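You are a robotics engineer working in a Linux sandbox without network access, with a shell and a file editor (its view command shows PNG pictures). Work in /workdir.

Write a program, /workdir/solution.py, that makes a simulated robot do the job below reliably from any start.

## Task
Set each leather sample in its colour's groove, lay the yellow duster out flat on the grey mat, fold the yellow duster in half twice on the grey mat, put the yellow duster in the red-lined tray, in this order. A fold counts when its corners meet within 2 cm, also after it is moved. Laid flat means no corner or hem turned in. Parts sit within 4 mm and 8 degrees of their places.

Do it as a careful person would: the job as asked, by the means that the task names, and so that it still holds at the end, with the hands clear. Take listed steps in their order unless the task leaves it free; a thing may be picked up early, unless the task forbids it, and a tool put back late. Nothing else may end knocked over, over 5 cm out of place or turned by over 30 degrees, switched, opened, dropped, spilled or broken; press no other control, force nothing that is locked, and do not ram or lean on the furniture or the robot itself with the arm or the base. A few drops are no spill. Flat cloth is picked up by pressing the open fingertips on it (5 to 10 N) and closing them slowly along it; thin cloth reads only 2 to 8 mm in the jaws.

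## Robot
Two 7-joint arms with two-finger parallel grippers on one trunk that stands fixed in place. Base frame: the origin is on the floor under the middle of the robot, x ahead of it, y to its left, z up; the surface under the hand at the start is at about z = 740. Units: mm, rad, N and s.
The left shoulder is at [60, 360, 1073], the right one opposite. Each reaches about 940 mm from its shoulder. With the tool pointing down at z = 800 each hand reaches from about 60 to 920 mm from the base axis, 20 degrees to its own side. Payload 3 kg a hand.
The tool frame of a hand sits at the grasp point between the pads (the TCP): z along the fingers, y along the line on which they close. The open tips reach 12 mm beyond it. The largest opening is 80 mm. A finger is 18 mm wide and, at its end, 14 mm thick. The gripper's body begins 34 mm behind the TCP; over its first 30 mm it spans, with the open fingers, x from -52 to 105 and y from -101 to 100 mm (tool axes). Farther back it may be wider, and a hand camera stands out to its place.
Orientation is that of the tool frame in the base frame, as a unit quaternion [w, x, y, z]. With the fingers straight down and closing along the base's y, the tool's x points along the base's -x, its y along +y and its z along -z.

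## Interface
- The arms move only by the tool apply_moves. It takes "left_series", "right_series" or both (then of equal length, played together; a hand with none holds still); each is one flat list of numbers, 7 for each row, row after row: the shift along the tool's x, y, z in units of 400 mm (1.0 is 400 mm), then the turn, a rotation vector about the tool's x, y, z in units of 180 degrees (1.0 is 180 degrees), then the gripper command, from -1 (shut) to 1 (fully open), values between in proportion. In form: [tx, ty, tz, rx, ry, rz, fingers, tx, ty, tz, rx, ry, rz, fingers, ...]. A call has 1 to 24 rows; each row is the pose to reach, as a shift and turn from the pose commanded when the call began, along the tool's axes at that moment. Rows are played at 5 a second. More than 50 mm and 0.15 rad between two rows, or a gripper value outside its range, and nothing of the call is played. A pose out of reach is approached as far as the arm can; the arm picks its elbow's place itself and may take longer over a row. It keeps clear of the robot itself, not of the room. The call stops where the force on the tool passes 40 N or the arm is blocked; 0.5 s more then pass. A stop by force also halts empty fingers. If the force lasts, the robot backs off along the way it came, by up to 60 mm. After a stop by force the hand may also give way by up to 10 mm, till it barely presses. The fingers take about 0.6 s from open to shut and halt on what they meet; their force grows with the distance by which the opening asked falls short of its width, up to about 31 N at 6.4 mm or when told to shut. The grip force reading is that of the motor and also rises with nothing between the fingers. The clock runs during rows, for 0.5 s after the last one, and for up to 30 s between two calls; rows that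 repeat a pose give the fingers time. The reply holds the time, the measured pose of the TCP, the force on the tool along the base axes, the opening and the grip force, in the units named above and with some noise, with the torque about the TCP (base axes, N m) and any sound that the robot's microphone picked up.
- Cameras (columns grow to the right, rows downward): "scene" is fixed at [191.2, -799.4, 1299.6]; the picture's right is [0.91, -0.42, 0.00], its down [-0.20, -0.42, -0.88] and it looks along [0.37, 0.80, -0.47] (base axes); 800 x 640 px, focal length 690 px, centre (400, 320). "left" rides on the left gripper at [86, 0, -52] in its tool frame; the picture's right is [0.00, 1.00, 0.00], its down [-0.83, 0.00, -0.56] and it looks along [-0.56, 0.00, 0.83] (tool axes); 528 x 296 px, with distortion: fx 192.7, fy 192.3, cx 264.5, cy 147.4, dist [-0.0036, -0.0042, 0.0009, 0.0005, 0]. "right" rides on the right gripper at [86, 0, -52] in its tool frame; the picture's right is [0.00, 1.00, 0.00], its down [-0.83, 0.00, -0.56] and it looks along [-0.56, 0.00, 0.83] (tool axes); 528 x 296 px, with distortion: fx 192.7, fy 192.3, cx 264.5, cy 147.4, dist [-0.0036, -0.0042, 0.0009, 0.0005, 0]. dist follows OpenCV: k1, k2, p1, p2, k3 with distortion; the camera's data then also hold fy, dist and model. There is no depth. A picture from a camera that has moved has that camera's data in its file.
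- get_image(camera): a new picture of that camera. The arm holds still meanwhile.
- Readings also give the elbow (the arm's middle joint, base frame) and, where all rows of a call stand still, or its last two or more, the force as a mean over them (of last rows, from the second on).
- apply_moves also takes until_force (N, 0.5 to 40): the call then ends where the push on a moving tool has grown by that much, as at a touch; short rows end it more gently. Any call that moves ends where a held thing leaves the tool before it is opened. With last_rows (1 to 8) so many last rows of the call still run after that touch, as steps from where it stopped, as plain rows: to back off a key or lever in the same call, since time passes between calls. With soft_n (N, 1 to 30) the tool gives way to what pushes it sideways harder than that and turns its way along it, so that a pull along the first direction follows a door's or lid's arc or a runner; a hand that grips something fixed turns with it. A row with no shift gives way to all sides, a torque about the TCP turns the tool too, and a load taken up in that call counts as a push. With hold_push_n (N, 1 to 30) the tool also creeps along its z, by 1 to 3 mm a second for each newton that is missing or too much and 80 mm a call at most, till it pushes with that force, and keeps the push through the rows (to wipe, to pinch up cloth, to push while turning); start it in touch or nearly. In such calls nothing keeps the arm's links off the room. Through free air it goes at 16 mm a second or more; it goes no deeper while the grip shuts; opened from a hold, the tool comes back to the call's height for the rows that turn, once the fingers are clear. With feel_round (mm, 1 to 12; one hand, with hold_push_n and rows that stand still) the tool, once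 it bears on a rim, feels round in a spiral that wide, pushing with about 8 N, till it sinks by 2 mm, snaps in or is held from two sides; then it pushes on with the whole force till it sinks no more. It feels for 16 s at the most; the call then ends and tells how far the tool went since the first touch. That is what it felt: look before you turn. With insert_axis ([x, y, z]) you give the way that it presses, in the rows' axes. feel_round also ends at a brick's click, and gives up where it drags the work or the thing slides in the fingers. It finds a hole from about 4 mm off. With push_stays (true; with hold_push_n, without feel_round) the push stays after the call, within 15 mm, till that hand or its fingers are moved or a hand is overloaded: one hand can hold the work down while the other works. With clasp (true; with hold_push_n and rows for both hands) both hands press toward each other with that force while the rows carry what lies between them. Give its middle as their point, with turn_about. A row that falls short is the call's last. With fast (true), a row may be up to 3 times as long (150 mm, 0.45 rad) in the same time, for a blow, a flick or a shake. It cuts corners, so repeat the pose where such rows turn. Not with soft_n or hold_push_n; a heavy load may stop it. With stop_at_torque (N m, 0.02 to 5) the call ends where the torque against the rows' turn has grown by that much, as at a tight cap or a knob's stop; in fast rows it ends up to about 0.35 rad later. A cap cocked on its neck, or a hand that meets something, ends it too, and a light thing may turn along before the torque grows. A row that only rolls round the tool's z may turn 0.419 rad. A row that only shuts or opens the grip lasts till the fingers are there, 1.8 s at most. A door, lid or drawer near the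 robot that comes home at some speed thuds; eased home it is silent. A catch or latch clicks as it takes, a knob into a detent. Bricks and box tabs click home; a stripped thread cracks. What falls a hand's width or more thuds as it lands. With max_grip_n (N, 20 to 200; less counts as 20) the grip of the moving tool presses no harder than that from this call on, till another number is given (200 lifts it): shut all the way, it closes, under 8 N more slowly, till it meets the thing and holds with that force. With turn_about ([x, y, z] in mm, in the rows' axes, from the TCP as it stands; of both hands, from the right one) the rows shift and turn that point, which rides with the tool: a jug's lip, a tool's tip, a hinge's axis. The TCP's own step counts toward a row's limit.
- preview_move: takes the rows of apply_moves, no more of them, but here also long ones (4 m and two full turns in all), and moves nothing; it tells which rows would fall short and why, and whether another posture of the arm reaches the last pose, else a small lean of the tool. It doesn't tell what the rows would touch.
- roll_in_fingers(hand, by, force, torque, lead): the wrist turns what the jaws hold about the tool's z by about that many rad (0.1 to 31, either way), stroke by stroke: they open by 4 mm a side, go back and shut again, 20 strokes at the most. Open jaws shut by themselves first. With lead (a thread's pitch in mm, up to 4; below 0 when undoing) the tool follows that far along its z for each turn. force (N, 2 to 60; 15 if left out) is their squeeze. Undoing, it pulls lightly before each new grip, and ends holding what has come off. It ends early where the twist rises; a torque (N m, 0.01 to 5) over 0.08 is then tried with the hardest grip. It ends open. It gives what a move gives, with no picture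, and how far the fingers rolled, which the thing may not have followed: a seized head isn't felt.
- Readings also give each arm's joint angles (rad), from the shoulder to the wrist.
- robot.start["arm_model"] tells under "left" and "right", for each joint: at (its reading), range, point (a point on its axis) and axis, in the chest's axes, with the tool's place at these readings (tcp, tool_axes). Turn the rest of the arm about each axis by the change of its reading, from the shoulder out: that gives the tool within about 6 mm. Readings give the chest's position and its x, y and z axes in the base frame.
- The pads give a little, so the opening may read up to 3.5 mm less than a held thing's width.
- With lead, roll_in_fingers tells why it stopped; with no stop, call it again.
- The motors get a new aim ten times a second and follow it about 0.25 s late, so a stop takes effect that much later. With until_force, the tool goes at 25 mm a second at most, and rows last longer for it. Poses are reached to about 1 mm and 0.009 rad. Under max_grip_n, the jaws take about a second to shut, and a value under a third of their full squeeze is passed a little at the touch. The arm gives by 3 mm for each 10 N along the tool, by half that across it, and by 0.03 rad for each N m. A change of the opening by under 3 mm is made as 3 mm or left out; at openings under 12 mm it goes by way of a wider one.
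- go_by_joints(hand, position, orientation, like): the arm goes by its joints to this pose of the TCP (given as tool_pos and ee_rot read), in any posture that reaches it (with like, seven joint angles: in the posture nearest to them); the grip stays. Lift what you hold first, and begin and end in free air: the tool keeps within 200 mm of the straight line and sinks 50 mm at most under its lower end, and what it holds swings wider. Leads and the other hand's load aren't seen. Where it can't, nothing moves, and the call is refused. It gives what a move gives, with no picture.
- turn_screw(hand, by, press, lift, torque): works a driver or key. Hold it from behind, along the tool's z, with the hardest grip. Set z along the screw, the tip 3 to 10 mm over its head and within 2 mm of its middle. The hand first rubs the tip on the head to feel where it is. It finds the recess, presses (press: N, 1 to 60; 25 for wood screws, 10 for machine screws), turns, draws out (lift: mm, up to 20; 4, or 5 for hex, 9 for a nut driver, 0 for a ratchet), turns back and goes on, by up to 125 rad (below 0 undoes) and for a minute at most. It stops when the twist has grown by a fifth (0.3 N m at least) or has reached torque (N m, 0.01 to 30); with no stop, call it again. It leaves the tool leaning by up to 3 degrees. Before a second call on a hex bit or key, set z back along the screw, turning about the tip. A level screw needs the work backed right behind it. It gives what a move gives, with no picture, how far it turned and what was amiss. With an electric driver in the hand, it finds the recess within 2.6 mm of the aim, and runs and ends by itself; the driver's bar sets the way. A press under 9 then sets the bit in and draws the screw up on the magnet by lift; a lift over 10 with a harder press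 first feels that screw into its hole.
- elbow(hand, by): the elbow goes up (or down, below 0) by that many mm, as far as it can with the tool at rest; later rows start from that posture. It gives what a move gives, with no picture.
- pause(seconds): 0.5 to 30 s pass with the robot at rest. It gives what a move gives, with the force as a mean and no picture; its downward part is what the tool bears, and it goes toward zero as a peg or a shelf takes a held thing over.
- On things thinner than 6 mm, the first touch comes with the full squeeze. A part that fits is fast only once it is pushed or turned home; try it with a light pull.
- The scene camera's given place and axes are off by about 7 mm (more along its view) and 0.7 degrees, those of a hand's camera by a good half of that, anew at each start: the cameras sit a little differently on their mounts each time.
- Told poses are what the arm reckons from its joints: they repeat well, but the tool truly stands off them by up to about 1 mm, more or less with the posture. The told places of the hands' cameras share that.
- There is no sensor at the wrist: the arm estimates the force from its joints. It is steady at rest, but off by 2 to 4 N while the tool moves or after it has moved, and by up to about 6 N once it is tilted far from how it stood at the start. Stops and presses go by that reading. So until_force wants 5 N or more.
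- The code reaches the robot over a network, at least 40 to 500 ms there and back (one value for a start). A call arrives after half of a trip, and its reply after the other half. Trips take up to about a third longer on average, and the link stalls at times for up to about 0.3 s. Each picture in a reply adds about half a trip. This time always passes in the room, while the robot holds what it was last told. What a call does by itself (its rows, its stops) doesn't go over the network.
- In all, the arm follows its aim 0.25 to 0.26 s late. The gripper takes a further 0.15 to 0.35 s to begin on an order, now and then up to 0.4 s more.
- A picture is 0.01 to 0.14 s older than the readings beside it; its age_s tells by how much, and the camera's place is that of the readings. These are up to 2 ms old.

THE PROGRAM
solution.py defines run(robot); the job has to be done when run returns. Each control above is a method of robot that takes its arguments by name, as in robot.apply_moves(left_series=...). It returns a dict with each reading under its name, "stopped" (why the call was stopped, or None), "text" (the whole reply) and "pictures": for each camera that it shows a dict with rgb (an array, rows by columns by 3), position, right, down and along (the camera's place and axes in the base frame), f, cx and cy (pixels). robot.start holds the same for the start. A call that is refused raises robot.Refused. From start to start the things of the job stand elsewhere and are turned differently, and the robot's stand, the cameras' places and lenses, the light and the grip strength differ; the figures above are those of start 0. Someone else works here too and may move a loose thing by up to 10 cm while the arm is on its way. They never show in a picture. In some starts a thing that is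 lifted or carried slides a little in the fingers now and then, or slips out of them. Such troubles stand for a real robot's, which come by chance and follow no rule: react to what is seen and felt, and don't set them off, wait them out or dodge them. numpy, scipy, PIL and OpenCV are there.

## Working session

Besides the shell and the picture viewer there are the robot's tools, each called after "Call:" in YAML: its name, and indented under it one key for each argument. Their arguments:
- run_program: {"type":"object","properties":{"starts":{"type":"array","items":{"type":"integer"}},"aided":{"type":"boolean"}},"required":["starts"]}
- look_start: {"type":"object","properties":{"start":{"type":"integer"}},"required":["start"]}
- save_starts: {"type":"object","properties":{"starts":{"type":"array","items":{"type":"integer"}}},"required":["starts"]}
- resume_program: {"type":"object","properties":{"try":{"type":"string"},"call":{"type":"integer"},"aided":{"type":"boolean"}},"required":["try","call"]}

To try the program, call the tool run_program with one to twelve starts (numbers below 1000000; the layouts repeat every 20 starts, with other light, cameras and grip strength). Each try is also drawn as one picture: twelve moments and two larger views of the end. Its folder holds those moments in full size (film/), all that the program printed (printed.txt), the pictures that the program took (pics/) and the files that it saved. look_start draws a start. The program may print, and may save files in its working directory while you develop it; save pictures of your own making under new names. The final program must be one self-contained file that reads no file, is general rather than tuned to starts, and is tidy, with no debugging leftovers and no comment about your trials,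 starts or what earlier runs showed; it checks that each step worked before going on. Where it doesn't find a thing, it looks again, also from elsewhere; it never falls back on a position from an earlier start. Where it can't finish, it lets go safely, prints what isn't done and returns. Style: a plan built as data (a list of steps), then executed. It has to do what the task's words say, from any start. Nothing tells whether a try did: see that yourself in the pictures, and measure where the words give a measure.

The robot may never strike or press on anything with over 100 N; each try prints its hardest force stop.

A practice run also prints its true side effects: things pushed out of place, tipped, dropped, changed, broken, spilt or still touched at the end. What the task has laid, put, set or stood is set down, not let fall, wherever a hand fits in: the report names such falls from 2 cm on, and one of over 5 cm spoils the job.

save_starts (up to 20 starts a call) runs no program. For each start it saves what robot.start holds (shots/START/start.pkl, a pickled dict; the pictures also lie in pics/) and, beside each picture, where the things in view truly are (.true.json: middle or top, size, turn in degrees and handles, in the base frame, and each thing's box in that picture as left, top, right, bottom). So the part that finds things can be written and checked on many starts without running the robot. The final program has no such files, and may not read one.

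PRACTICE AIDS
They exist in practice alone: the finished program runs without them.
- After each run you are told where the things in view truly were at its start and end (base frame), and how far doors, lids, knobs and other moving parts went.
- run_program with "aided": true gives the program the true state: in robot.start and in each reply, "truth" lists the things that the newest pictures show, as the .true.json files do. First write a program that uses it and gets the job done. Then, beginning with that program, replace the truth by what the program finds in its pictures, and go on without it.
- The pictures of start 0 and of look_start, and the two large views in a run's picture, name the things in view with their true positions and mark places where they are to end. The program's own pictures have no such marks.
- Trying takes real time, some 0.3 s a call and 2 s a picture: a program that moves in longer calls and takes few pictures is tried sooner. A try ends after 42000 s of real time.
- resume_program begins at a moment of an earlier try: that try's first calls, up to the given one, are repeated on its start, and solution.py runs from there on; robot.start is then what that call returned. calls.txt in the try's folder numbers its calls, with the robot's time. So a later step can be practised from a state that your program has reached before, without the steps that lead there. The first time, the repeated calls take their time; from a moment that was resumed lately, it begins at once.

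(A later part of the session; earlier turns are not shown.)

View /workdir/v/scenes2.png

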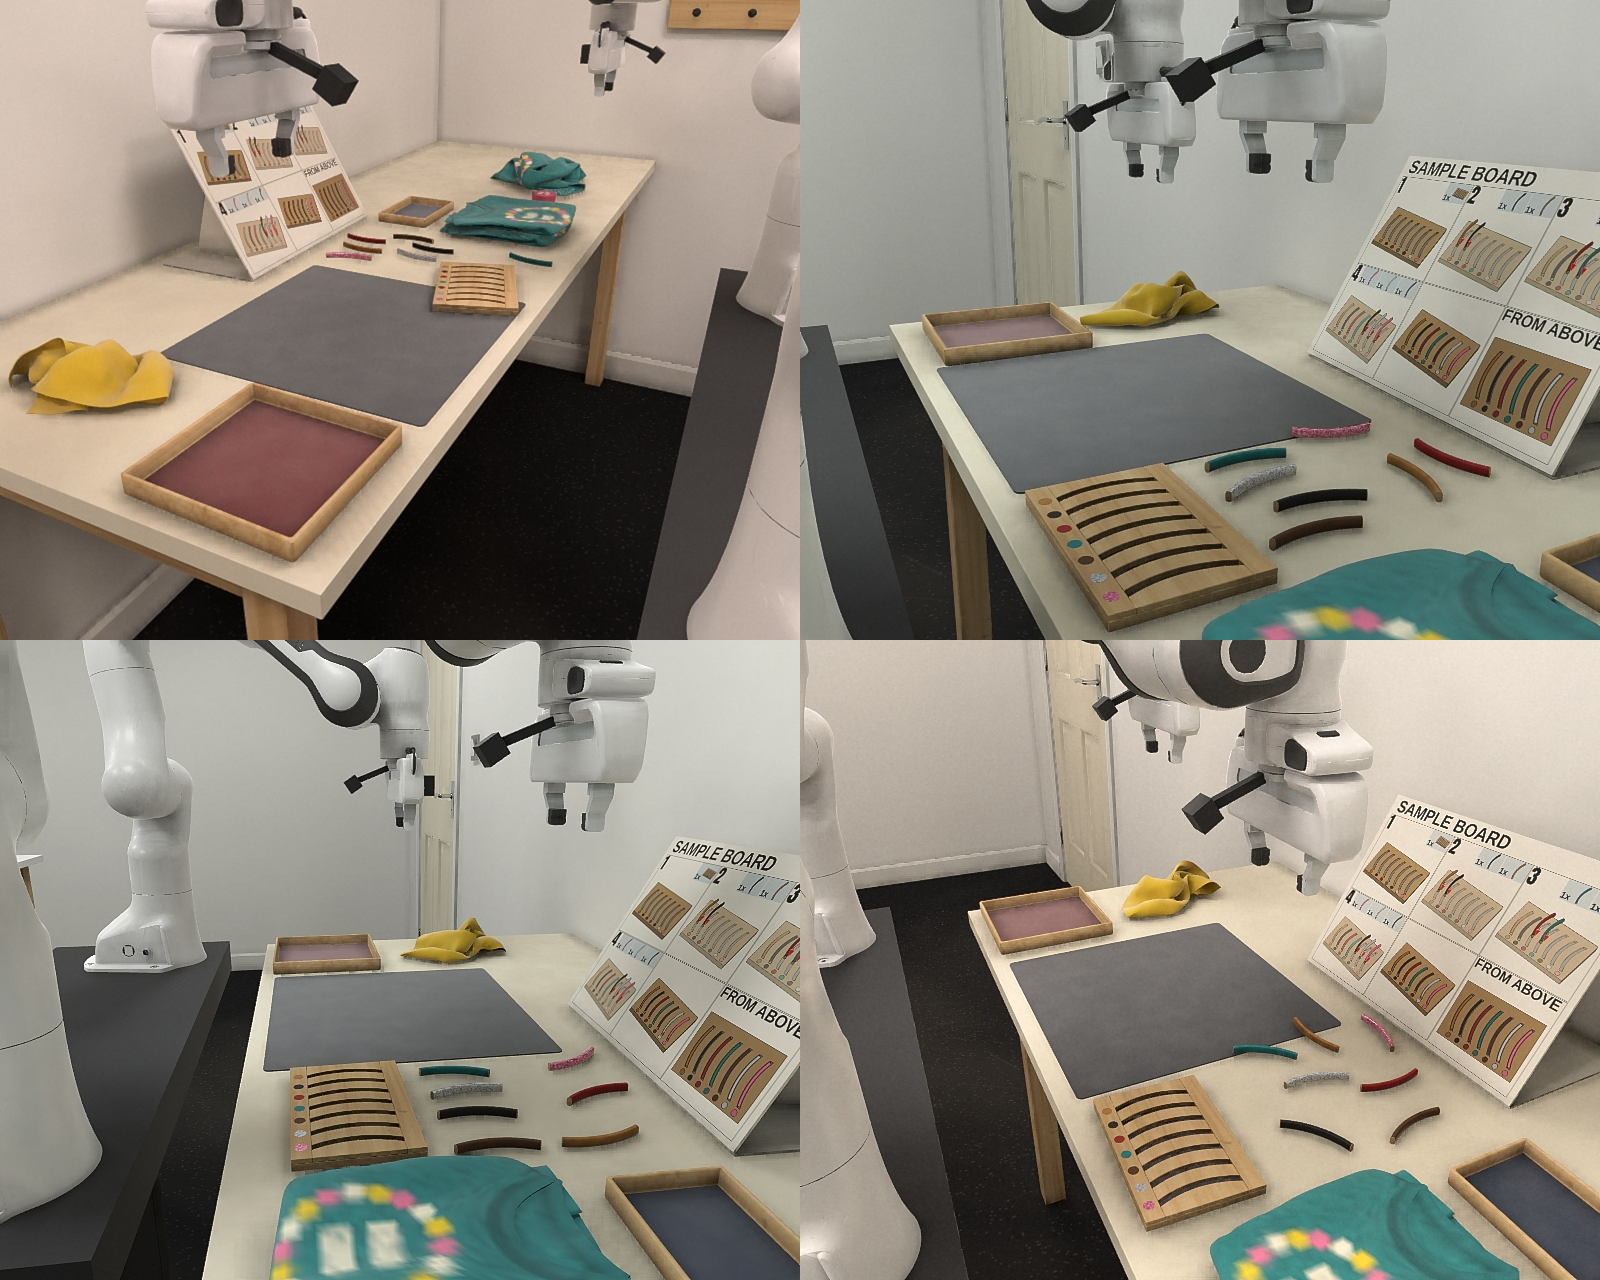

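View /workdir/v/scenes3.png

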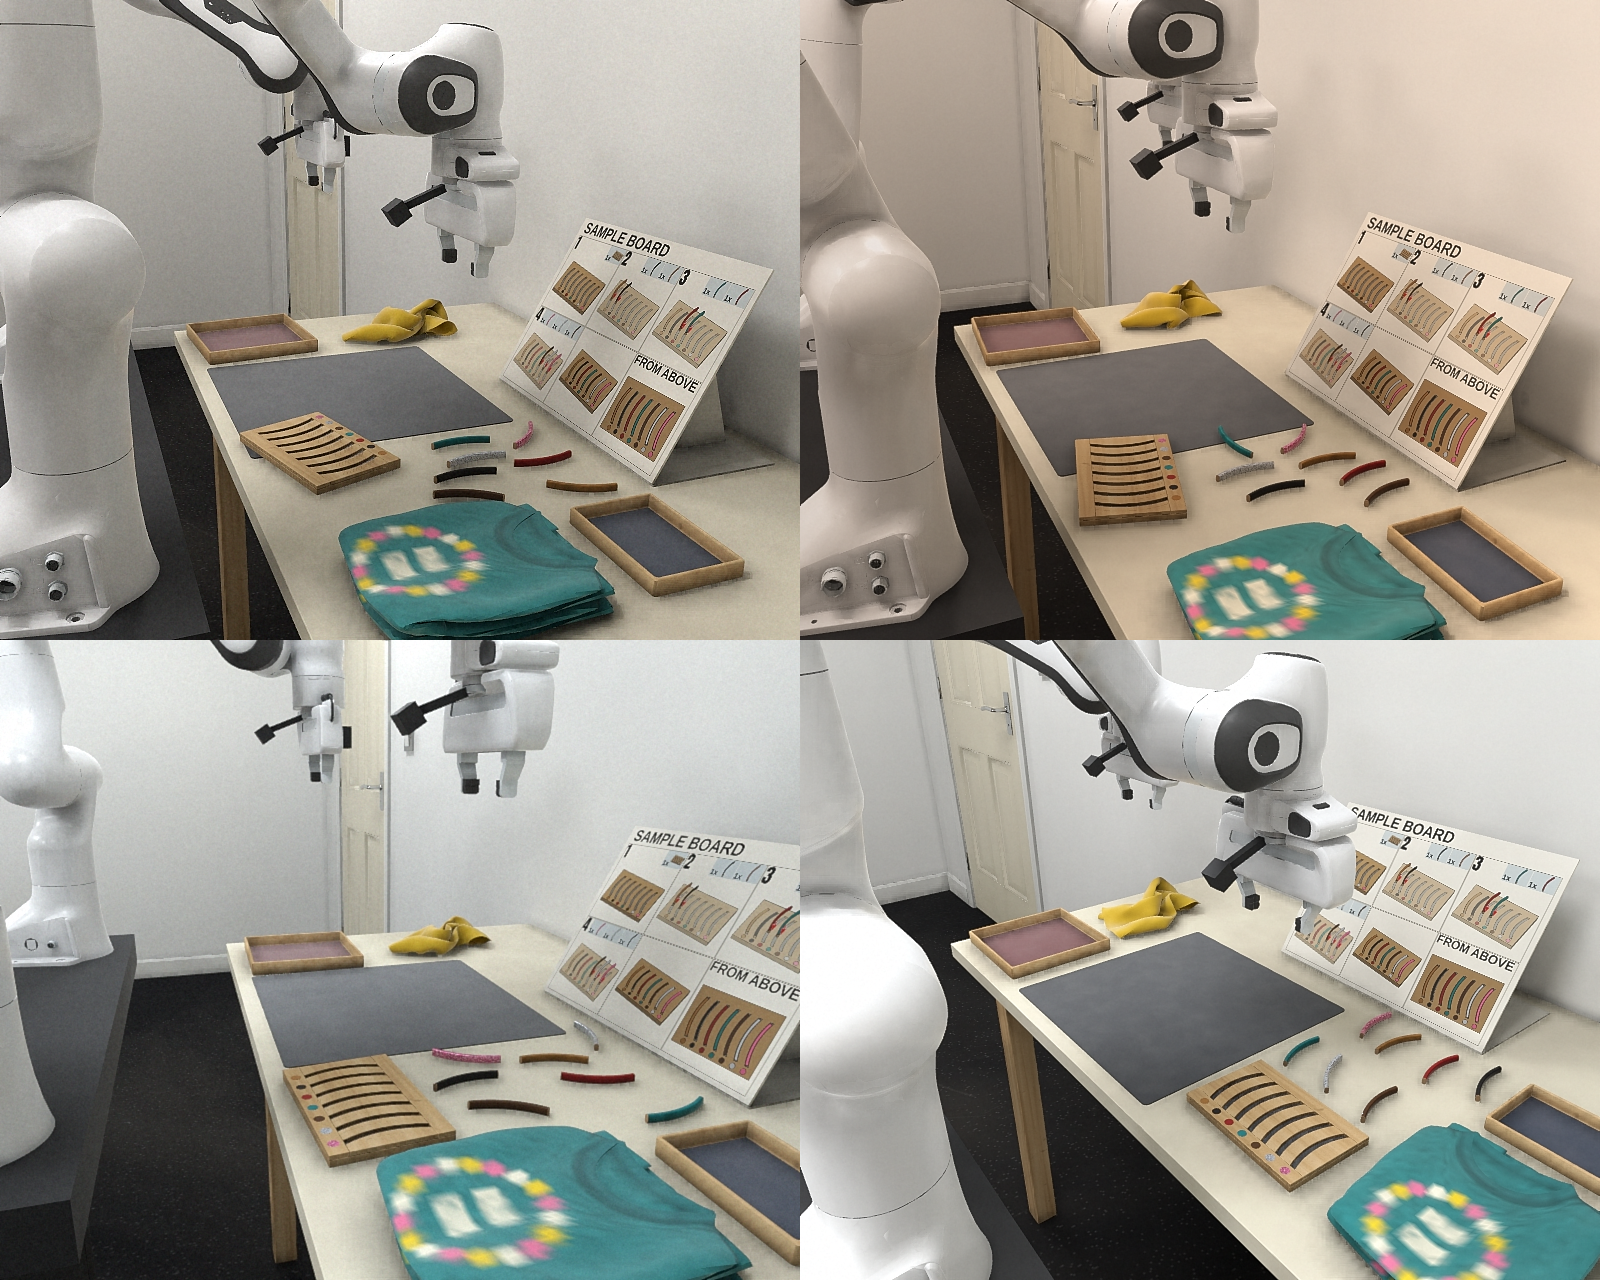

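View /workdir/v/scenes4.png

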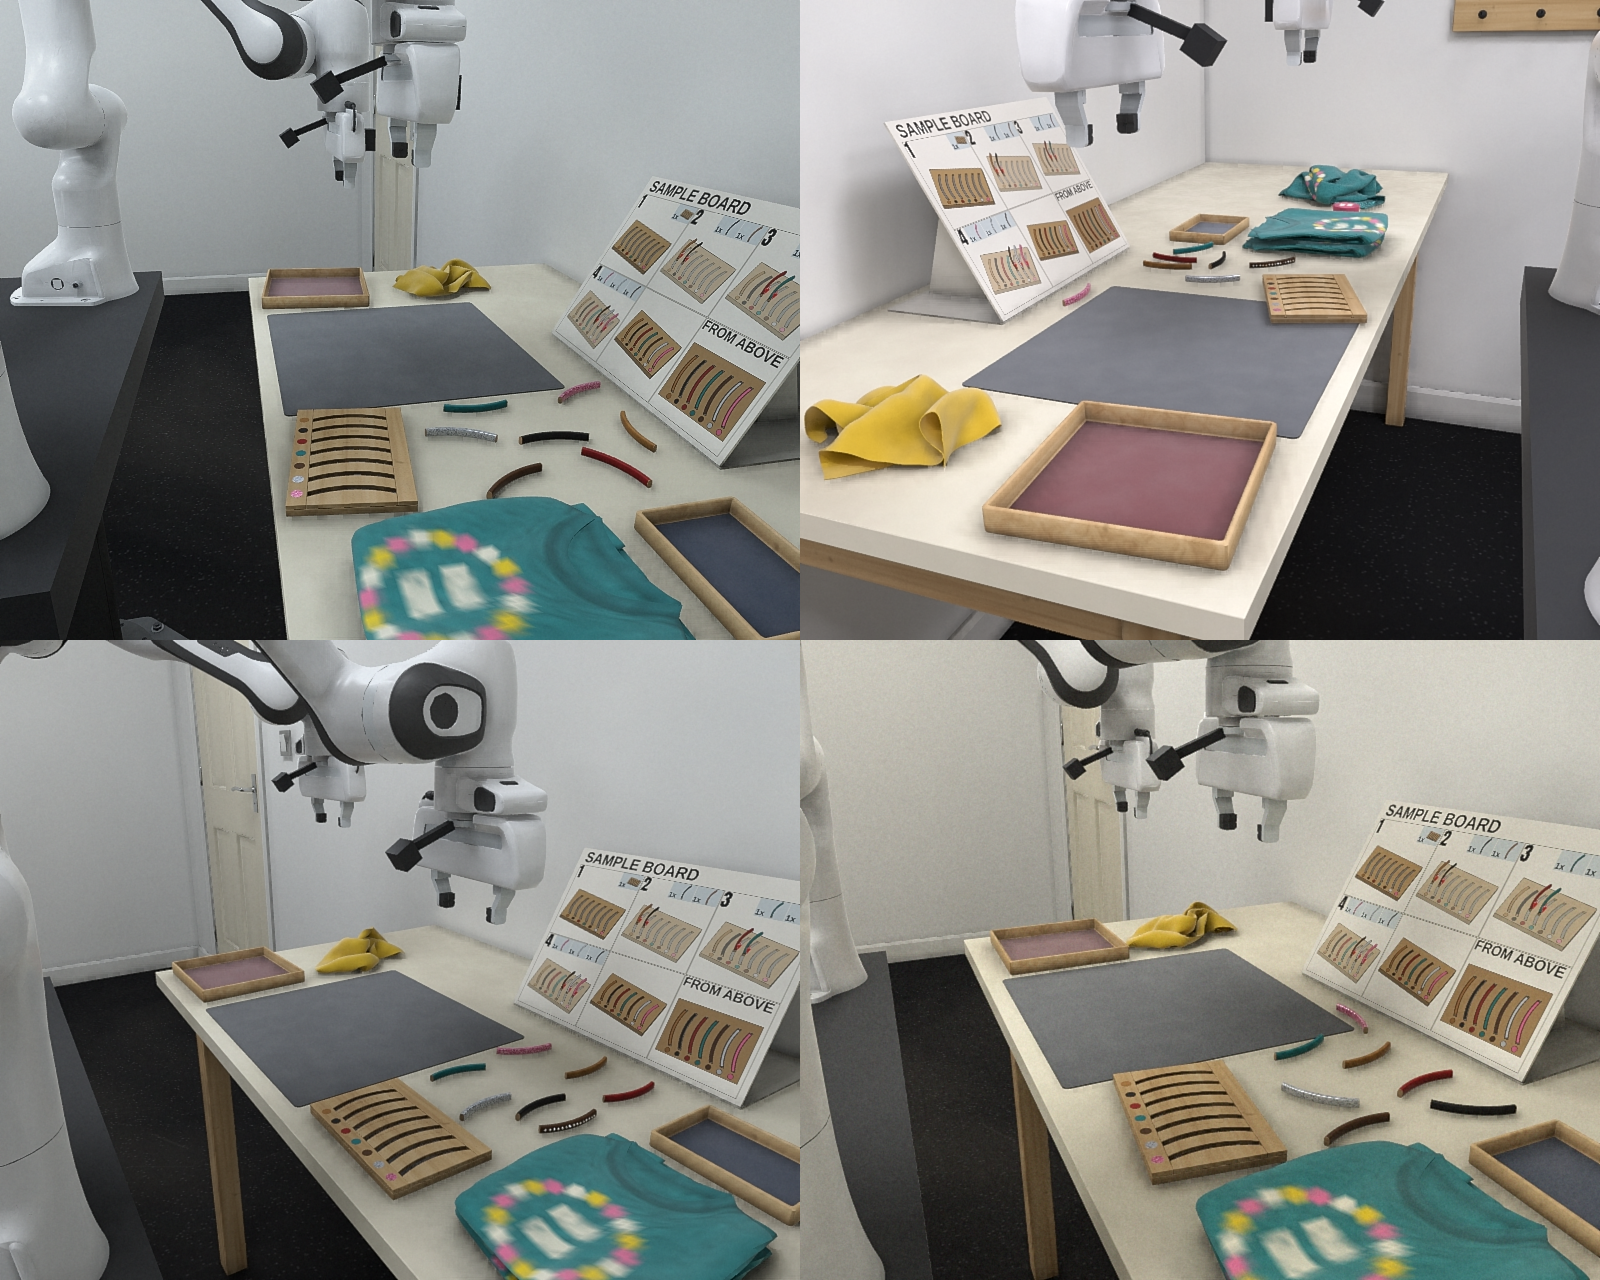

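```bash
cd /workdir; python3 -c "
import json,pickle
for s in range(20):
    T={}
    for c in ['scene','left','right']:
        for t in json.load(open(f'shots/{s}/pics/000_{c}.true.json'))['things']: T[t['name']]=t
    d=pickle.load(open(f'shots/{s}/start.pkl','rb'))
    t=T['yellow duster']
    print(s,t['own_corners'],t['lies_open'],t['top_z'], d['left_tool_pos'],d['right_tool_pos'],d['chest position'], d['left_ee_rot'], d['arm_model']['left']['point'][0], round(d['pictures']['left']['f'],1), d['pictures']['left']['rgb'].shape,d['pictures']['scene']['f'])
"
```

```text
0 [[816.0, 420.0, 741.0], [794.0, 338.0, 748.0], [585.0, 387.0, 741.0], [716.0, 471.0, 742.0]] 0.27 804.0 [507.9, 206.0, 1023.8] [647.7, -181.4, 1026.2] [-0.0, 0.0, 1073.0] [-0.001, 0.0, 1.0, 0.0] [60.0, 360.0, 0.0] 192.7 (296, 528, 3) 690.4
1 [[869.0, 418.0, 741.0], [850.0, 343.0, 752.0], [676.0, 407.0, 741.0], [736.0, 491.0, 742.0]] 0.26 796.0 [533.3, 244.0, 1033.8] [668.5, -183.8, 979.6] [0.1, 0.1, 1072.9] [0.001, 0.0, 1.0, 0.0] [60.0, 360.0, 0.0] 192.7 (296, 528, 3) 782.4
2 [[803.0, 372.0, 741.0], [813.0, 291.0, 744.0], [628.0, 329.0, 744.0], [679.0, 407.0, 741.0]] 0.26 791.0 [541.2, 248.6, 1085.7] [574.9, -299.6, 1025.0] [0.2, 0.3, 1072.8] [0.0, -0.001, 1.0, 0.0] [60.0, 360.0, 0.0] 192.7 (296, 528, 3) 879.2
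3 [[829.0, 402.0, 741.0], [861.0, 340.0, 748.0], [675.0, 329.0, 741.0], [761.0, 431.0, 741.0]] 0.25 797.0 [476.9, 193.3, 1053.3] [633.1, -291.1, 1061.0] [0.2, 0.0, 1072.9] [0.001, 0.0, 1.0, -0.001] [60.0, 360.0, 0.0] 192.7 (296, 528, 3) 666.3
4 [[764.0, 268.0, 741.0], [796.0, 193.0, 741.0], [627.0, 170.0, 741.0], [678.0, 280.0, 741.0]] 0.26 799.0 [641.6, 3.1, 1018.4] [462.2, -443.7, 1060.5] [0.2, -0.1, 1073.2] [-0.001, -0.001, 1.0, 0.002] [60.0, 360.0, 0.0] 192.7 (296, 528, 3) 665.7
5 [[832.0, 403.0, 741.0], [858.0, 330.0, 748.0], [662.0, 349.0, 741.0], [689.0, 439.0, 741.0]] 0.29 797.0 [517.3, 269.2, 1084.3] [591.4, -249.4, 994.3] [-0.1, 0.0, 1073.2] [0.0, 0.001, 1.0, 0.0] [60.0, 360.0, 0.0] 192.7 (296, 528, 3) 879.2
6 [[724.0, 275.0, 741.0], [723.0, 190.0, 741.0], [563.0, 280.0, 741.0], [645.0, 333.0, 741.0]] 0.22 798.0 [625.2, 176.9, 1054.1] [444.8, -291.7, 1068.1] [0.1, 0.1, 1073.0] [0.0, 0.0, 1.0, 0.0] [60.0, 360.0, 0.0] 192.7 (296, 528, 3) 769.2
7 [[705.0, 374.0, 741.0], [728.0, 296.0, 748.0], [556.0, 353.0, 741.0], [573.0, 405.0, 741.0]] 0.28 789.0 [625.2, 221.5, 1041.5] [624.8, -282.8, 1081.2] [-0.1, -0.1, 1073.0] [-0.001, 0.0, 1.0, 0.001] [60.0, 360.0, 0.0] 192.7 (296, 528, 3) 648.1
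8 [[906.0, 349.0, 741.0], [915.0, 251.0, 748.0], [754.0, 309.0, 743.0], [841.0, 380.0, 741.0]] 0.26 804.0 [576.7, 265.7, 1039.9] [447.5, -737.4, 1007.7] [-0.1, -0.0, 1072.9] [0.0, 0.0, 1.0, 0.0] [60.0, 360.0, 0.0] 192.7 (296, 528, 3) 708.2
9 [[724.0, 390.0, 741.0], [744.0, 319.0, 747.0], [533.0, 359.0, 741.0], [657.0, 443.0, 743.0]] 0.29 801.0 [548.5, 153.3, 986.5] [505.3, -238.3, 1022.2] [0.1, 0.2, 1073.3] [0.0, 0.0, 1.0, 0.0] [60.0, 360.0, 0.0] 192.7 (296, 528, 3) 820.3
10 [[706.0, 389.0, 741.0], [740.0, 310.0, 741.0], [557.0, 344.0, 741.0], [574.0, 383.0, 741.0]] 0.24 804.0 [517.1, 252.3, 1012.9] [616.2, -266.0, 1049.6] [-0.1, -0.0, 1073.0] [0.0, 0.001, 1.0, 0.0] [60.0, 360.0, 0.0] 192.7 (296, 528, 3) 637.1
11 [[787.0, 345.0, 741.0], [780.0, 276.0, 757.0], [591.0, 284.0, 741.0], [663.0, 391.0, 742.0]] 0.27 799.0 [602.3, 146.1, 1066.1] [537.5, -318.8, 1030.8] [0.0, -0.1, 1073.1] [0.0, 0.0, 1.0, 0.0] [60.0, 360.0, 0.0] 192.7 (296, 528, 3) 684.5
12 [[750.0, 363.0, 741.0], [762.0, 294.0, 752.0], [581.0, 367.0, 741.0], [661.0, 433.0, 741.0]] 0.25 804.0 [501.5, 332.8, 1043.6] [546.3, -191.9, 1000.9] [0.1, -0.2, 1073.1] [0.0, 0.0, 1.0, 0.0] [60.0, 360.0, 0.0] 192.7 (296, 528, 3) 879.2
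13 [[749.0, 354.0, 741.0], [752.0, 270.0, 741.0], [562.0, 304.0, 742.0], [643.0, 391.0, 741.0]] 0.26 797.0 [633.2, 218.8, 1086.0] [472.1, -285.6, 1083.4] [0.0, -0.0, 1072.9] [0.0, 0.0, 1.0, 0.0] [60.0, 360.0, 0.0] 192.7 (296, 528, 3) 879.2
14 [[852.0, 267.0, 741.0], [867.0, 185.0, 750.0], [679.0, 217.0, 741.0], [746.0, 313.0, 741.0]] 0.27 788.0 [512.9, 155.9, 1077.7] [599.9, -336.9, 1073.7] [0.1, -0.1, 1073.1] [0.0, -0.001, 1.0, -0.001] [60.0, 360.0, 0.0] 192.7 (296, 528, 3) 677.8
15 [[827.0, 280.0, 741.0], [839.0, 195.0, 753.0], [641.0, 223.0, 741.0], [668.0, 307.0, 742.0]] 0.29 800.0 [670.4, 156.5, 1016.0] [550.0, -325.4, 981.6] [-0.0, -0.1, 1073.0] [0.0, -0.001, 1.0, 0.0] [60.0, 360.0, 0.0] 192.7 (296, 528, 3) 662.8
16 [[837.0, 312.0, 741.0], [833.0, 228.0, 741.0], [636.0, 282.0, 742.0], [750.0, 336.0, 748.0]] 0.26 785.0 [517.2, 162.4, 983.7] [524.0, -244.7, 1065.0] [-0.1, -0.0, 1072.9] [0.0, 0.0, 1.0, 0.0] [60.0, 360.0, 0.0] 192.7 (296, 528, 3) 643.5
17 [[808.0, 362.0, 741.0], [824.0, 292.0, 745.0], [664.0, 362.0, 741.0], [753.0, 414.0, 741.0]] 0.22 793.0 [546.0, 238.2, 1035.9] [497.1, -291.0, 1077.2] [-0.0, -0.1, 1073.1] [0.0, -0.002, 1.0, -0.001] [60.0, 360.0, 0.0] 192.7 (296, 528, 3) 803.8
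18 [[821.0, 305.0, 741.0], [831.0, 221.0, 747.0], [648.0, 252.0, 741.0], [727.0, 352.0, 741.0]] 0.27 800.0 [641.5, 174.8, 1051.5] [566.0, -328.0, 997.2] [-0.0, -0.1, 1073.2] [0.0, -0.001, 1.0, 0.0] [60.0, 360.0, 0.0] 192.7 (296, 528, 3) 649.1
19 [[762.0, 412.0, 741.0], [770.0, 327.0, 747.0], [592.0, 359.0, 741.0], [661.0, 453.0, 741.0]] 0.28 789.0 [567.1, 323.1, 986.4] [534.5, -155.8, 1021.8] [-0.1, -0.1, 1073.1] [0.0, -0.001, 1.0, 0.0] [60.0, 360.0, 0.0] 192.7 (296, 528, 3) 737.5
```

```bash
cd /workdir; cat > v/dz.py <<'E'
import json,pickle,cv2,numpy as np
W=np.zeros((4*330,5*330,3),np.uint8)
for s in range(20):
    d=pickle.load(open(f'shots/{s}/start.pkl','rb'))
    p=d['pictures']['left']
    T={}
    for c in ['scene','left','right']:
        for t in json.load(open(f'shots/{s}/pics/000_{c}.true.json'))['things']: T[t['name']]=t
    t=T['yellow duster']
    def pr(P):
        v=np.array(P)-p['position']; z=v@p['along']
        return np.array([p['cx']+p['f']*(v@p['right'])/z,p['cy']+p['f']*(v@p['down'])/z])
    c=pr(t['centre'])
    M=np.array([[2.2,0,165-2.2*c[0]],[0,2.2,165-2.2*c[1]]])
    im=cv2.warpAffine(p['rgb'],M,(330,330),flags=cv2.INTER_CUBIC)
    for i,q in enumerate(t['own_corners']):
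        u=M@np.append(pr(q),1); cv2.circle(im,tuple(int(x) for x in u),3,(255,0,0),1); cv2.putText(im,str(i),(int(u[0])+4,int(u[1])),0,0.4,(0,0,255))
    W[(s//5)*330:(s//5+1)*330,(s%5)*330:(s%5+1)*330]=im
cv2.imwrite('v/dz.png',W[...,::-1])
E
python3 v/dz.py
```

```text
(no output)
```

View /workdir/v/dz.png

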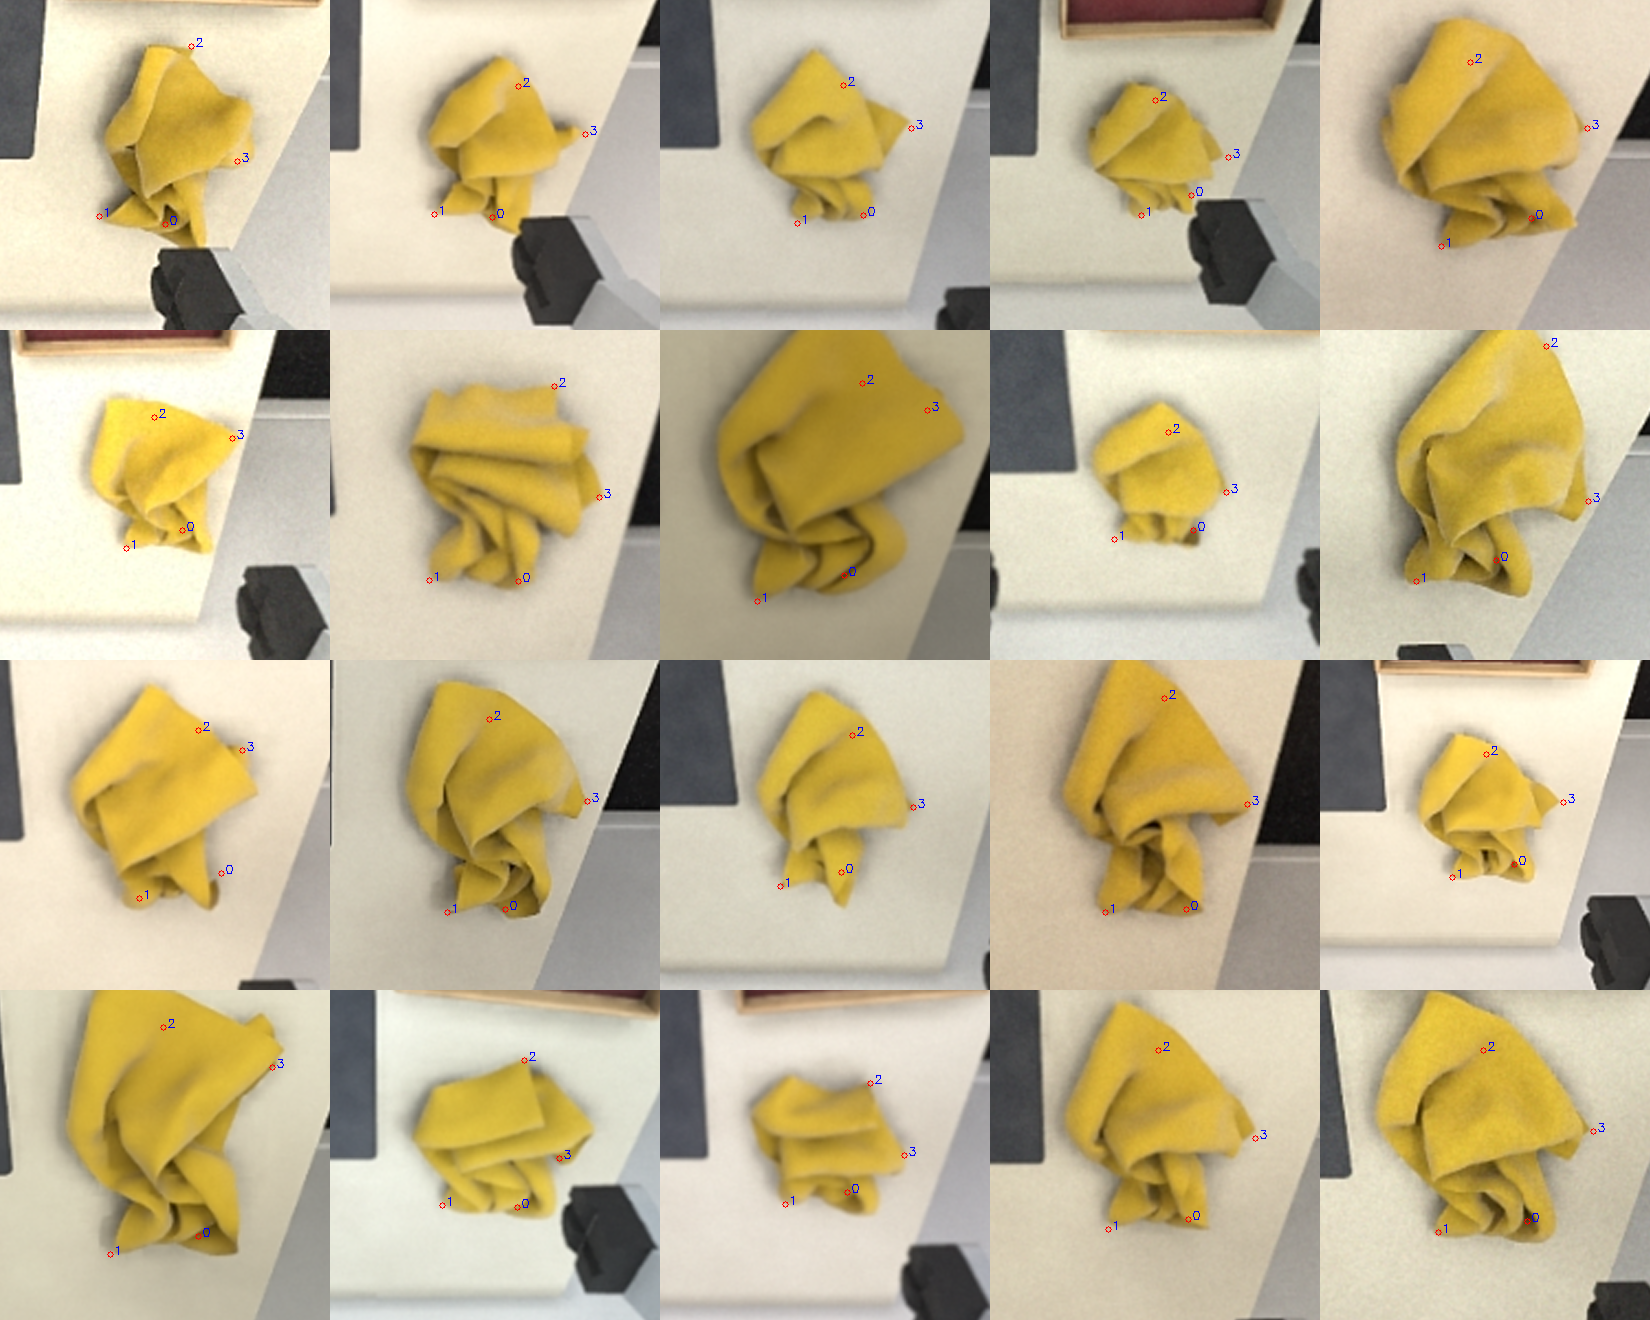

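```bash
mkdir -p /workdir/dev; cd /workdir/dev; cat > lib0.py <<'E'
import math, pickle, time
import cv2
import numpy as np
from scipy.spatial.transform import Rotation as Rot

DOWN = np.diag([-1.0, 1.0, -1.0])
def rz(a): return Rot.from_rotvec([0, 0, math.radians(a)]).as_matrix()
def ry(a): return Rot.from_rotvec([0, math.radians(a), 0]).as_matrix()
def rx(a): return Rot.from_rotvec([math.radians(a), 0, 0]).as_matrix()
def down(yaw=0.0, pitch=0.0, roll=0.0):
    return rz(yaw) @ ry(pitch) @ rx(roll) @ DOWN
def V(*a): return np.array(a, float)

class Bot:
    def __init__(self, robot):
        self.robot = robot
        self.last = robot.start
        self.grip = {s: (robot.start[s + '_gripper_width'] if robot.start[s+'_gripper_width']>12 else 0) for s in ('left', 'right')}
        self.n = 0
        self.verbose = True
    def pos(self, s): return np.array(self.last[s + '_tool_pos'], float)
    def rot(self, s):
        w, x, y, z = self.last[s + '_ee_rot']
        return Rot.from_quat([x, y, z, w]).as_matrix()
    def width(self, s): return self.last[s + '_gripper_width']
    def force(self, s): return np.array(self.last[s + '_ft_force'])
    def show(self, tag=''):
        r = self.last
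        print(tag, 't', r['time_s'], 'stop', r['stopped'], *[f"\n   {s} {r[s+'_tool_pos']} q {r[s+'_ee_rot']} F {r[s+'_ft_force']} w {r[s+'_gripper_width']} g {r[s+'_grasp_force']} j {r[s+'_joint angles']}" for s in ('left', 'right')])
    def dense(self, paths, step, turn):
        n = max(len(p) for p in paths.values())
        cur = {s: (self.pos(s), self.rot(s), self.grip[s]) for s in paths}
        out = {s: [] for s in paths}
        for i in range(n):
            nxt = {}
            k = 1
            for s, p in paths.items():
                w = list(p[min(i, len(p) - 1)]) + [None] * 3
                nxt[s] = tuple(c if x is None else (np.array(x, float) if j < 2 else x) for j, (x, c) in enumerate(zip(w[:3], cur[s])))
                a = Rot.from_matrix(cur[s][1].T @ nxt[s][1]).magnitude()
                k = max(k, math.ceil(np.linalg.norm(nxt[s][0] - cur[s][0]) / step), math.ceil(a / turn))
            for s in paths:
                rv = Rot.from_matrix(cur[s][1].T @ nxt[s][1]).as_rotvec()
                for j in range(1, k + 1):
                    f = j / k
                    out[s].append((cur[s][0] + f * (nxt[s][0] - cur[s][0]), cur[s][1] @ Rot.from_rotvec(f * rv).as_matrix(), cur[s][2] + f * (nxt[s][2] - cur[s][2])))
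            cur = nxt
        return out
    def rows(self, s, poses):
        p0, r0 = self.pos(s), self.rot(s)
        out = []
        for p, r, g in poses:
            out += list(r0.T @ (p - p0) / 400) + list(Rot.from_matrix(r0.T @ r).as_rotvec() / math.pi) + [float(np.clip(g / 40 - 1, -1, 1))]
        return [float(x) for x in out]
    def play(self, paths, step=40.0, turn=0.13, **kw):
        d = self.dense(paths, step, turn)
        n = len(next(iter(d.values())))
        per = math.ceil(n / math.ceil(n / (24 if turn<0.125 else 22)))
        for i in range(0, n, per):
            args = {s + '_series': self.rows(s, d[s][i:i + per]) for s in d}
            self.last = self.robot.apply_moves(**args, **kw)
            for s in d: self.grip[s] = d[s][i:i + per][-1][2]
            if self.last['stopped']:
                print('STOPPED', self.last['stopped'])
                return False
        return True
    def go(self, s, *way, **kw): return self.play({s: list(way)}, **kw)
    def look(self, cam, tag=None):
        r = self.robot.get_image(camera=cam)
        p = r['pictures'][cam]
        if tag:
            d = dict(p); d['reading'] = {k: v for k, v in self.last.items() if k not in ('pictures',)}; d['truth'] = r.get('truth')
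            pickle.dump(d, open(f'{tag}.pkl', 'wb'))
        return p
    def truth(self, name, r=None):
        t = (r or self.last).get('truth') or []
        for x in t:
            if x['name'] == name: return x
E
cat > e1.py <<'E'
def run(robot):
    b = Bot(robot)
    print(type(robot.start.get('truth')), robot.start.get('truth'))
    t0=time.time()
    b.go('right', (V(560,-260,1000), down(0,20)))
    print(time.time()-t0, b.last.keys(), b.last['pictures'].keys()); print(b.last['text']); print(b.last.get('truth'))
    t0=time.time()
    r=robot.get_image(camera='right'); print(time.time()-t0, r.keys(), r['text'])
    b.look('right','a0')
    b.go('right', (V(440,-253,860), down(0,25)))
    b.look('right','a1')
    b.go('right', (V(430,-253,800), down(0,0)))
    b.look('right','a2')
    b.go('right', (V(410,-253,775), down(0,0),20))
    b.look('right','a3')
    b.go('right', (V(410,-253,830), down(0,0),80),(V(561,-335,830),),(V(561,-335,780),))
    b.look('right','a4')
    b.go('right', (V(561,-335,830),),(V(551,-300,790),down(90),))
    b.look('right','a5')
    b.show()
E
cat > build.sh <<'E'
#!/bin/bash
cd /workdir/dev; cat "$@" > ../solution.py; python3 -m py_compile ../solution.py && echo built
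E
chmod +x build.sh; ./build.sh lib0.py e1.py
```

```text
built
```

Call:
run_program:
  starts: [0]
  aided: true

```text
start 0: the program ran to its end; ended at 14 s after 13 calls; force stops 0; side effects: none; picture: runs/002_start0/film.png
truly, at the start (base frame, mm): grooved sample board middle [410.0, -253.0, 746.0], turned -92.0 degrees; tan leather sample middle [680.0, -247.0, 745.0], turned -104.0 degrees; black leather sample middle [544.0, -278.0, 745.0], turned -98.0 degrees; red leather sample middle [678.0, -319.0, 745.0], turned 60.0 degrees; teal leather sample middle [543.0, -163.0, 745.0], turned -90.0 degrees; brown studded leather sample middle [561.0, -335.0, 745.0], turned -89.0 degrees; silver glitter leather sample middle [559.0, -234.0, 745.0], turned -80.0 degrees; pink glitter leather sample middle [698.0, -171.0, 746.0], turned 162.0 degrees; yellow duster middle [708.0, 388.0, 757.0], its own corners [[816.0, 420.0, 741.0], [794.0, 338.0, 748.0], [585.0, 387.0, 741.0], [716.0, 471.0, 742.0]], 27% lying open; grey mat top [517.0, 60.0, 742.0], turned 90.0 degrees; cloth tray top [435.0, 366.0, 744.0], turned -92.0 degrees; sample leaflet middle [863.0, -224.0, 873.0], turned -92.0 degrees; red-lined tray middle [435.0, 366.0, 752.0], turned -92.0 degrees; blue-lined tray middle [682.0, -505.0, 750.0], turned -90.0 degrees; folded teal t-shirt middle [473.0, -502.0, 771.0], turned -89.0 degrees
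truly, at the end (base frame, mm): grooved sample board middle [360.0, -243.0, 746.0], turned -92.0 degrees; tan leather sample middle [680.0, -247.0, 745.0], turned -104.0 degrees; black leather sample middle [544.0, -278.0, 745.0], turned -98.0 degrees; red leather sample middle [678.0, -319.0, 745.0], turned 60.0 degrees; teal leather sample middle [543.0, -163.0, 745.0], turned -90.0 degrees; brown studded leather sample middle [561.0, -335.0, 745.0], turned -89.0 degrees; silver glitter leather sample middle [559.0, -234.0, 745.0], turned -80.0 degrees; pink glitter leather sample middle [698.0, -171.0, 746.0], turned 162.0 degrees; yellow duster middle [708.0, 388.0, 757.0], its own corners [[816.0, 420.0, 741.0], [794.0, 338.0, 748.0], [585.0, 387.0, 741.0], [716.0, 471.0, 742.0]], 27% lying open; grey mat top [517.0, 60.0, 742.0], turned 90.0 degrees; cloth tray top [435.0, 366.0, 744.0], turned -92.0 degrees; folded teal t-shirt middle [476.0, -498.0, 750.0], turned -91.0 degrees; folded teal t-shirt middle [473.0, -502.0, 771.0], turned -89.0 degrees; blue-lined tray middle [682.0, -505.0, 750.0], turned -90.0 degrees; sample leaflet middle [863.0, -224.0, 873.0], turned -92.0 degrees; red-lined tray middle [435.0, 366.0, 752.0], turned -92.0 degrees
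0], 'size': [14.0, 86.0, 10.0], 'yaw': -98.0, 'tilt': 0, 'foot_top_z': [740.0, 750.0]}, {'name': 'red leather sample', 'centre': [678.0, -319.0, 745.0], 'size': [14.0, 86.0, 10.0], 'yaw': 60.0, 'tilt': 0, 'foot_top_z': [740.0, 750.0]}, {'name': 'teal leather sample', 'centre': [543.0, -163.0, 745.0], 'size': [14.0, 86.0, 10.0], 'yaw': -90.0, 'tilt': 0, 'foot_top_z': [740.0, 750.0]}, {'name': 'brown studded leather sample', 'centre': [561.0, -335.0, 745.0], 'size': [14.0, 86.0, 10.0], 'yaw': -89.0, 'tilt': 0, 'foot_top_z': [740.0, 750.0]}, {'name': 'silver glitter leather sample', 'centre': [559.0, -234.0, 745.0], 'size': [14.0, 86.0, 10.0], 'yaw': -80.0, 'tilt': 0, 'foot_top_z': [740.0, 750.0]}, {'name': 'pink glitter leather sample', 'centre': [698.0, -171.0, 746.0], 'size': [14.0, 86.0, 10.0], 'yaw': 162.0, 'tilt': 7, 'foot_top_z': [739.0, 753.0]}, {'name': 'yellow duster', 'centre': [708.0, 388.0, 757.0], 'corners': [[576.0, 340.0, 755.0], [794.0, 338.0, 748.0], [816.0, 420.0, 741.0], [640.0, 451.0, 753.0]], 'top_z': 804.0, 'own_corners': [[816.0, 420.0, 741.0], [794.0, 338.0, 748.0], [585.0, 387.0, 741.0], [716.0, 471.0, 742.0]], 'lies_open': 0.27}, {'name': 'grey mat', 'top': [517.0, 60.0, 742.0], 'size': [390.0, 390.0], 'yaw': 90.0}, {'name': 'cloth tray', 'top': [435.0, 366.0, 744.0], 'size': [190.0, 190.0], 'yaw': -92.0}, {'name': 'red-lined tray', 'centre': [435.0, 366.0, 752.0], 'size': [200.0, 200.0, 24.0], 'yaw': -92.0, 'tilt': 0, 'foot_top_z': [740.0, 764.0]}, {'name': 'folded teal t-shirt', 'centre': [473.0, -502.0, 771.0], 'size': [215.0, 244.0, 21.0], 'yaw': -89.0, 'tilt': 0, 'foot_top_z': [759.0, 783.0]}, {'name': 'sample leaflet', 'centre': [863.0, -224.0, 873.0], 'size': [420.0, 193.0, 265.0], 'yaw': -92.0, 'tilt': 0, 'foot_top_z': [740.0, 1005.0]}, {'name':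 'folded teal t-shirt', 'centre': [476.0, -498.0, 750.0], 'size': [215.0, 244.0, 21.0], 'yaw': -91.0, 'tilt': 0, 'foot_top_z': [738.0, 762.0]}, {'name': 'blue-lined tray', 'centre': [682.0, -505.0, 750.0], 'size': [160.0, 110.0, 20.0], 'yaw': -90.0, 'tilt': 0, 'foot_top_z': [740.0, 760.0]}]
0.44414544105529785 dict_keys(['stopped', 'text', 'taken', 'truth', 'pictures']) taken
 t 13.4 stop None 
   left [507.8, 205.9, 1023.8] q [-0.001, 0.0, 1.0, -0.001] F [0.0, 0.0, 0.2] w 80.0 g 0.1 j [0.232, -0.162, 0.096, 2.384, 0.021, 0.922, 0.316] 
   right [550.3, -300.3, 789.6] q [0.0, 0.709, -0.705, -0.001] F [-1.3, -0.9, 0.0] w 80.0 g 0.0 j [-0.173, 0.421, 0.251, 2.389, -0.286, 0.36, -1.251]
```

```bash
cd /workdir; ls -R runs/002_start0 | head -60; cat runs/002_start0/calls.txt | cut -c1-300; sed -n 2,32p runs/002_start0/printed.txt | cut -c1-400; cat > v/tile.py <<'E'
import sys,pickle,cv2,numpy as np
def tile(ims,cols,out,scale=1.0):
    ims=[cv2.resize(i,None,fx=scale,fy=scale,interpolation=cv2.INTER_CUBIC if scale>1 else cv2.INTER_AREA) if scale!=1 else i for i in ims]
    h=max(i.shape[0] for i in ims); w=max(i.shape[1] for i in ims)
    rows=(len(ims)+cols-1)//cols
    W=np.zeros((rows*h,cols*w,3),np.uint8)
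    for k,i in enumerate(ims):
        if i.ndim==2: i=np.dstack([i]*3)
        W[k//cols*h:k//cols*h+i.shape[0],k%cols*w:k%cols*w+i.shape[1]]=i
    cv2.imwrite(out,W[...,::-1])
if __name__=='__main__':
    cols=int(sys.argv[1]); sc=float(sys.argv[2]); ims=[]
    for f in sys.argv[3:]:
        im=(pickle.load(open(f,'rb'))['rgb'] if f.endswith('pkl') else cv2.imread(f)[...,::-1]).copy()
        cv2.putText(im,f.split('/')[-1][:-4],(4,14),0,0.45,(255,0,255),1)
        ims.append(im)
    tile(ims,cols,'/workdir/v/t.png',sc)
E
python3 v/tile.py 2 1.6 $(find runs/002_start0 -name 'a?.pkl' | sort)
```

```text
runs/002_start0:
a0.pkl
a1.pkl
a2.pkl
a3.pkl
a4.pkl
a5.pkl
calls.txt
film
film.png
pics
printed.txt
solution.py

runs/002_start0/film:
00_0s.png
01_0s.png
02_5s.png
03_5s.png
04_5s.png
05_5s.png
06_13s.png
07_13s.png
08_13s.png
09_13s.png
10_14s.png
11_14s.png

runs/002_start0/pics:
000_left.json
000_left.png
000_right.json
000_right.png
000_scene.json
000_scene.png
002_right.json
002_right.png
003_right.json
003_right.png
005_right.json
005_right.png
008_right.json
008_right.png
010_right.json
010_right.png
012_right.json
012_right.png
015_right.json
015_right.png
1 1.4 s apply_moves
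2 1.6 s get_image
3 1.8 s get_image
4 3.5 s apply_moves
5 3.7 s get_image
6 5.2 s apply_moves
7 5.4 s get_image
8 6.8 s apply_moves
9 7.0 s get_image
10 9.5 s apply_moves
11 9.7 s get_image
12 13.4 s apply_moves
13 13.5 s get_image
0.8775067329406738 dict_keys(['stopped', 'text', 'time_s', 'left_tool_pos', 'left_ee_rot', 'left_ft_force', 'left_torque', 'left_gripper_width', 'left_grasp_force', 'left_joint angles', 'left_elbow', 'right_tool_pos', 'right_ee_rot', 'right_ft_force', 'right_torque', 'right_gripper_width', 'right_grasp_force', 'right_joint angles', 'right_elbow', "right joints allow a turn about the tool's z of", 
time_s: 1.4
left_tool_pos: [507.8, 206.1, 1023.7]
left_ee_rot: [-0.002, 0.0, 1.0, -0.001]
left_ft_force: [0.2, 0.0, 0.0]
left_torque: [-0.03, 0.03, 0.01]
left_gripper_width: 80.0
left_grasp_force: 0.2
left_joint angles: [0.232, -0.162, 0.096, 2.384, 0.021, 0.922, 0.316]
left_elbow: [87.2, 345.0, 1398.1]
right_tool_pos: [559.2, -260.1, 1000.1]
right_ee_rot: [-0.171, -0.001, 0.985, 0.001]
right_ft_force: [-0.6, 0.3, -1.1]
right_torque: [0.13, -0.05, -0.05]
right_gripper_width: 80.0
right_grasp_force: 0.1
right_joint angles: [0.14, 0.157, 0.038, 2.012, 0.058, 1.311, 0.152]
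right_elbow: [189.2, -338.9, 1371.9]
right joints allow a turn about the tool's z of: [1.92, -3.84]
chest position: [-0.0, 0.2, 1073.0]
chest axes: [[1.0, 0.0, 0.0], [0.0, 1.0, -0.0002], [0.0, 0.0002, 1.0]]
[{'name': 'grooved sample board', 'centre': [410.0, -253.0, 746.0], 'size': [196.0, 128.0, 13.0], 'yaw': -92.0, 'tilt': 0, 'foot_top_z': [740.0, 753.0]}, {'name': 'tan leather sample', 'centre': [680.0, -247.0, 745.0], 'size': [14.0, 86.0, 10.0], 'yaw': -104.0, 'tilt': 0, 'foot_top_z': [740.0, 750.0]}, {'name': 'black leather sample', 'centre': [544.0, -278.0, 745.0], 'size': [14.0, 86.0, 10.0], '
0.44414544105529785 dict_keys(['stopped', 'text', 'taken', 'truth', 'pictures']) taken
 t 13.4 stop None 
   left [507.8, 205.9, 1023.8] q [-0.001, 0.0, 1.0, -0.001] F [0.0, 0.0, 0.2] w 80.0 g 0.1 j [0.232, -0.162, 0.096, 2.384, 0.021, 0.922, 0.316] 
   right [550.3, -300.3, 789.6] q [0.0, 0.709, -0.705, -0.001] F [-1.3, -0.9, 0.0] w 80.0 g 0.0 j [-0.173, 0.421, 0.251, 2.389, -0.286, 0.36, -1.251]
```

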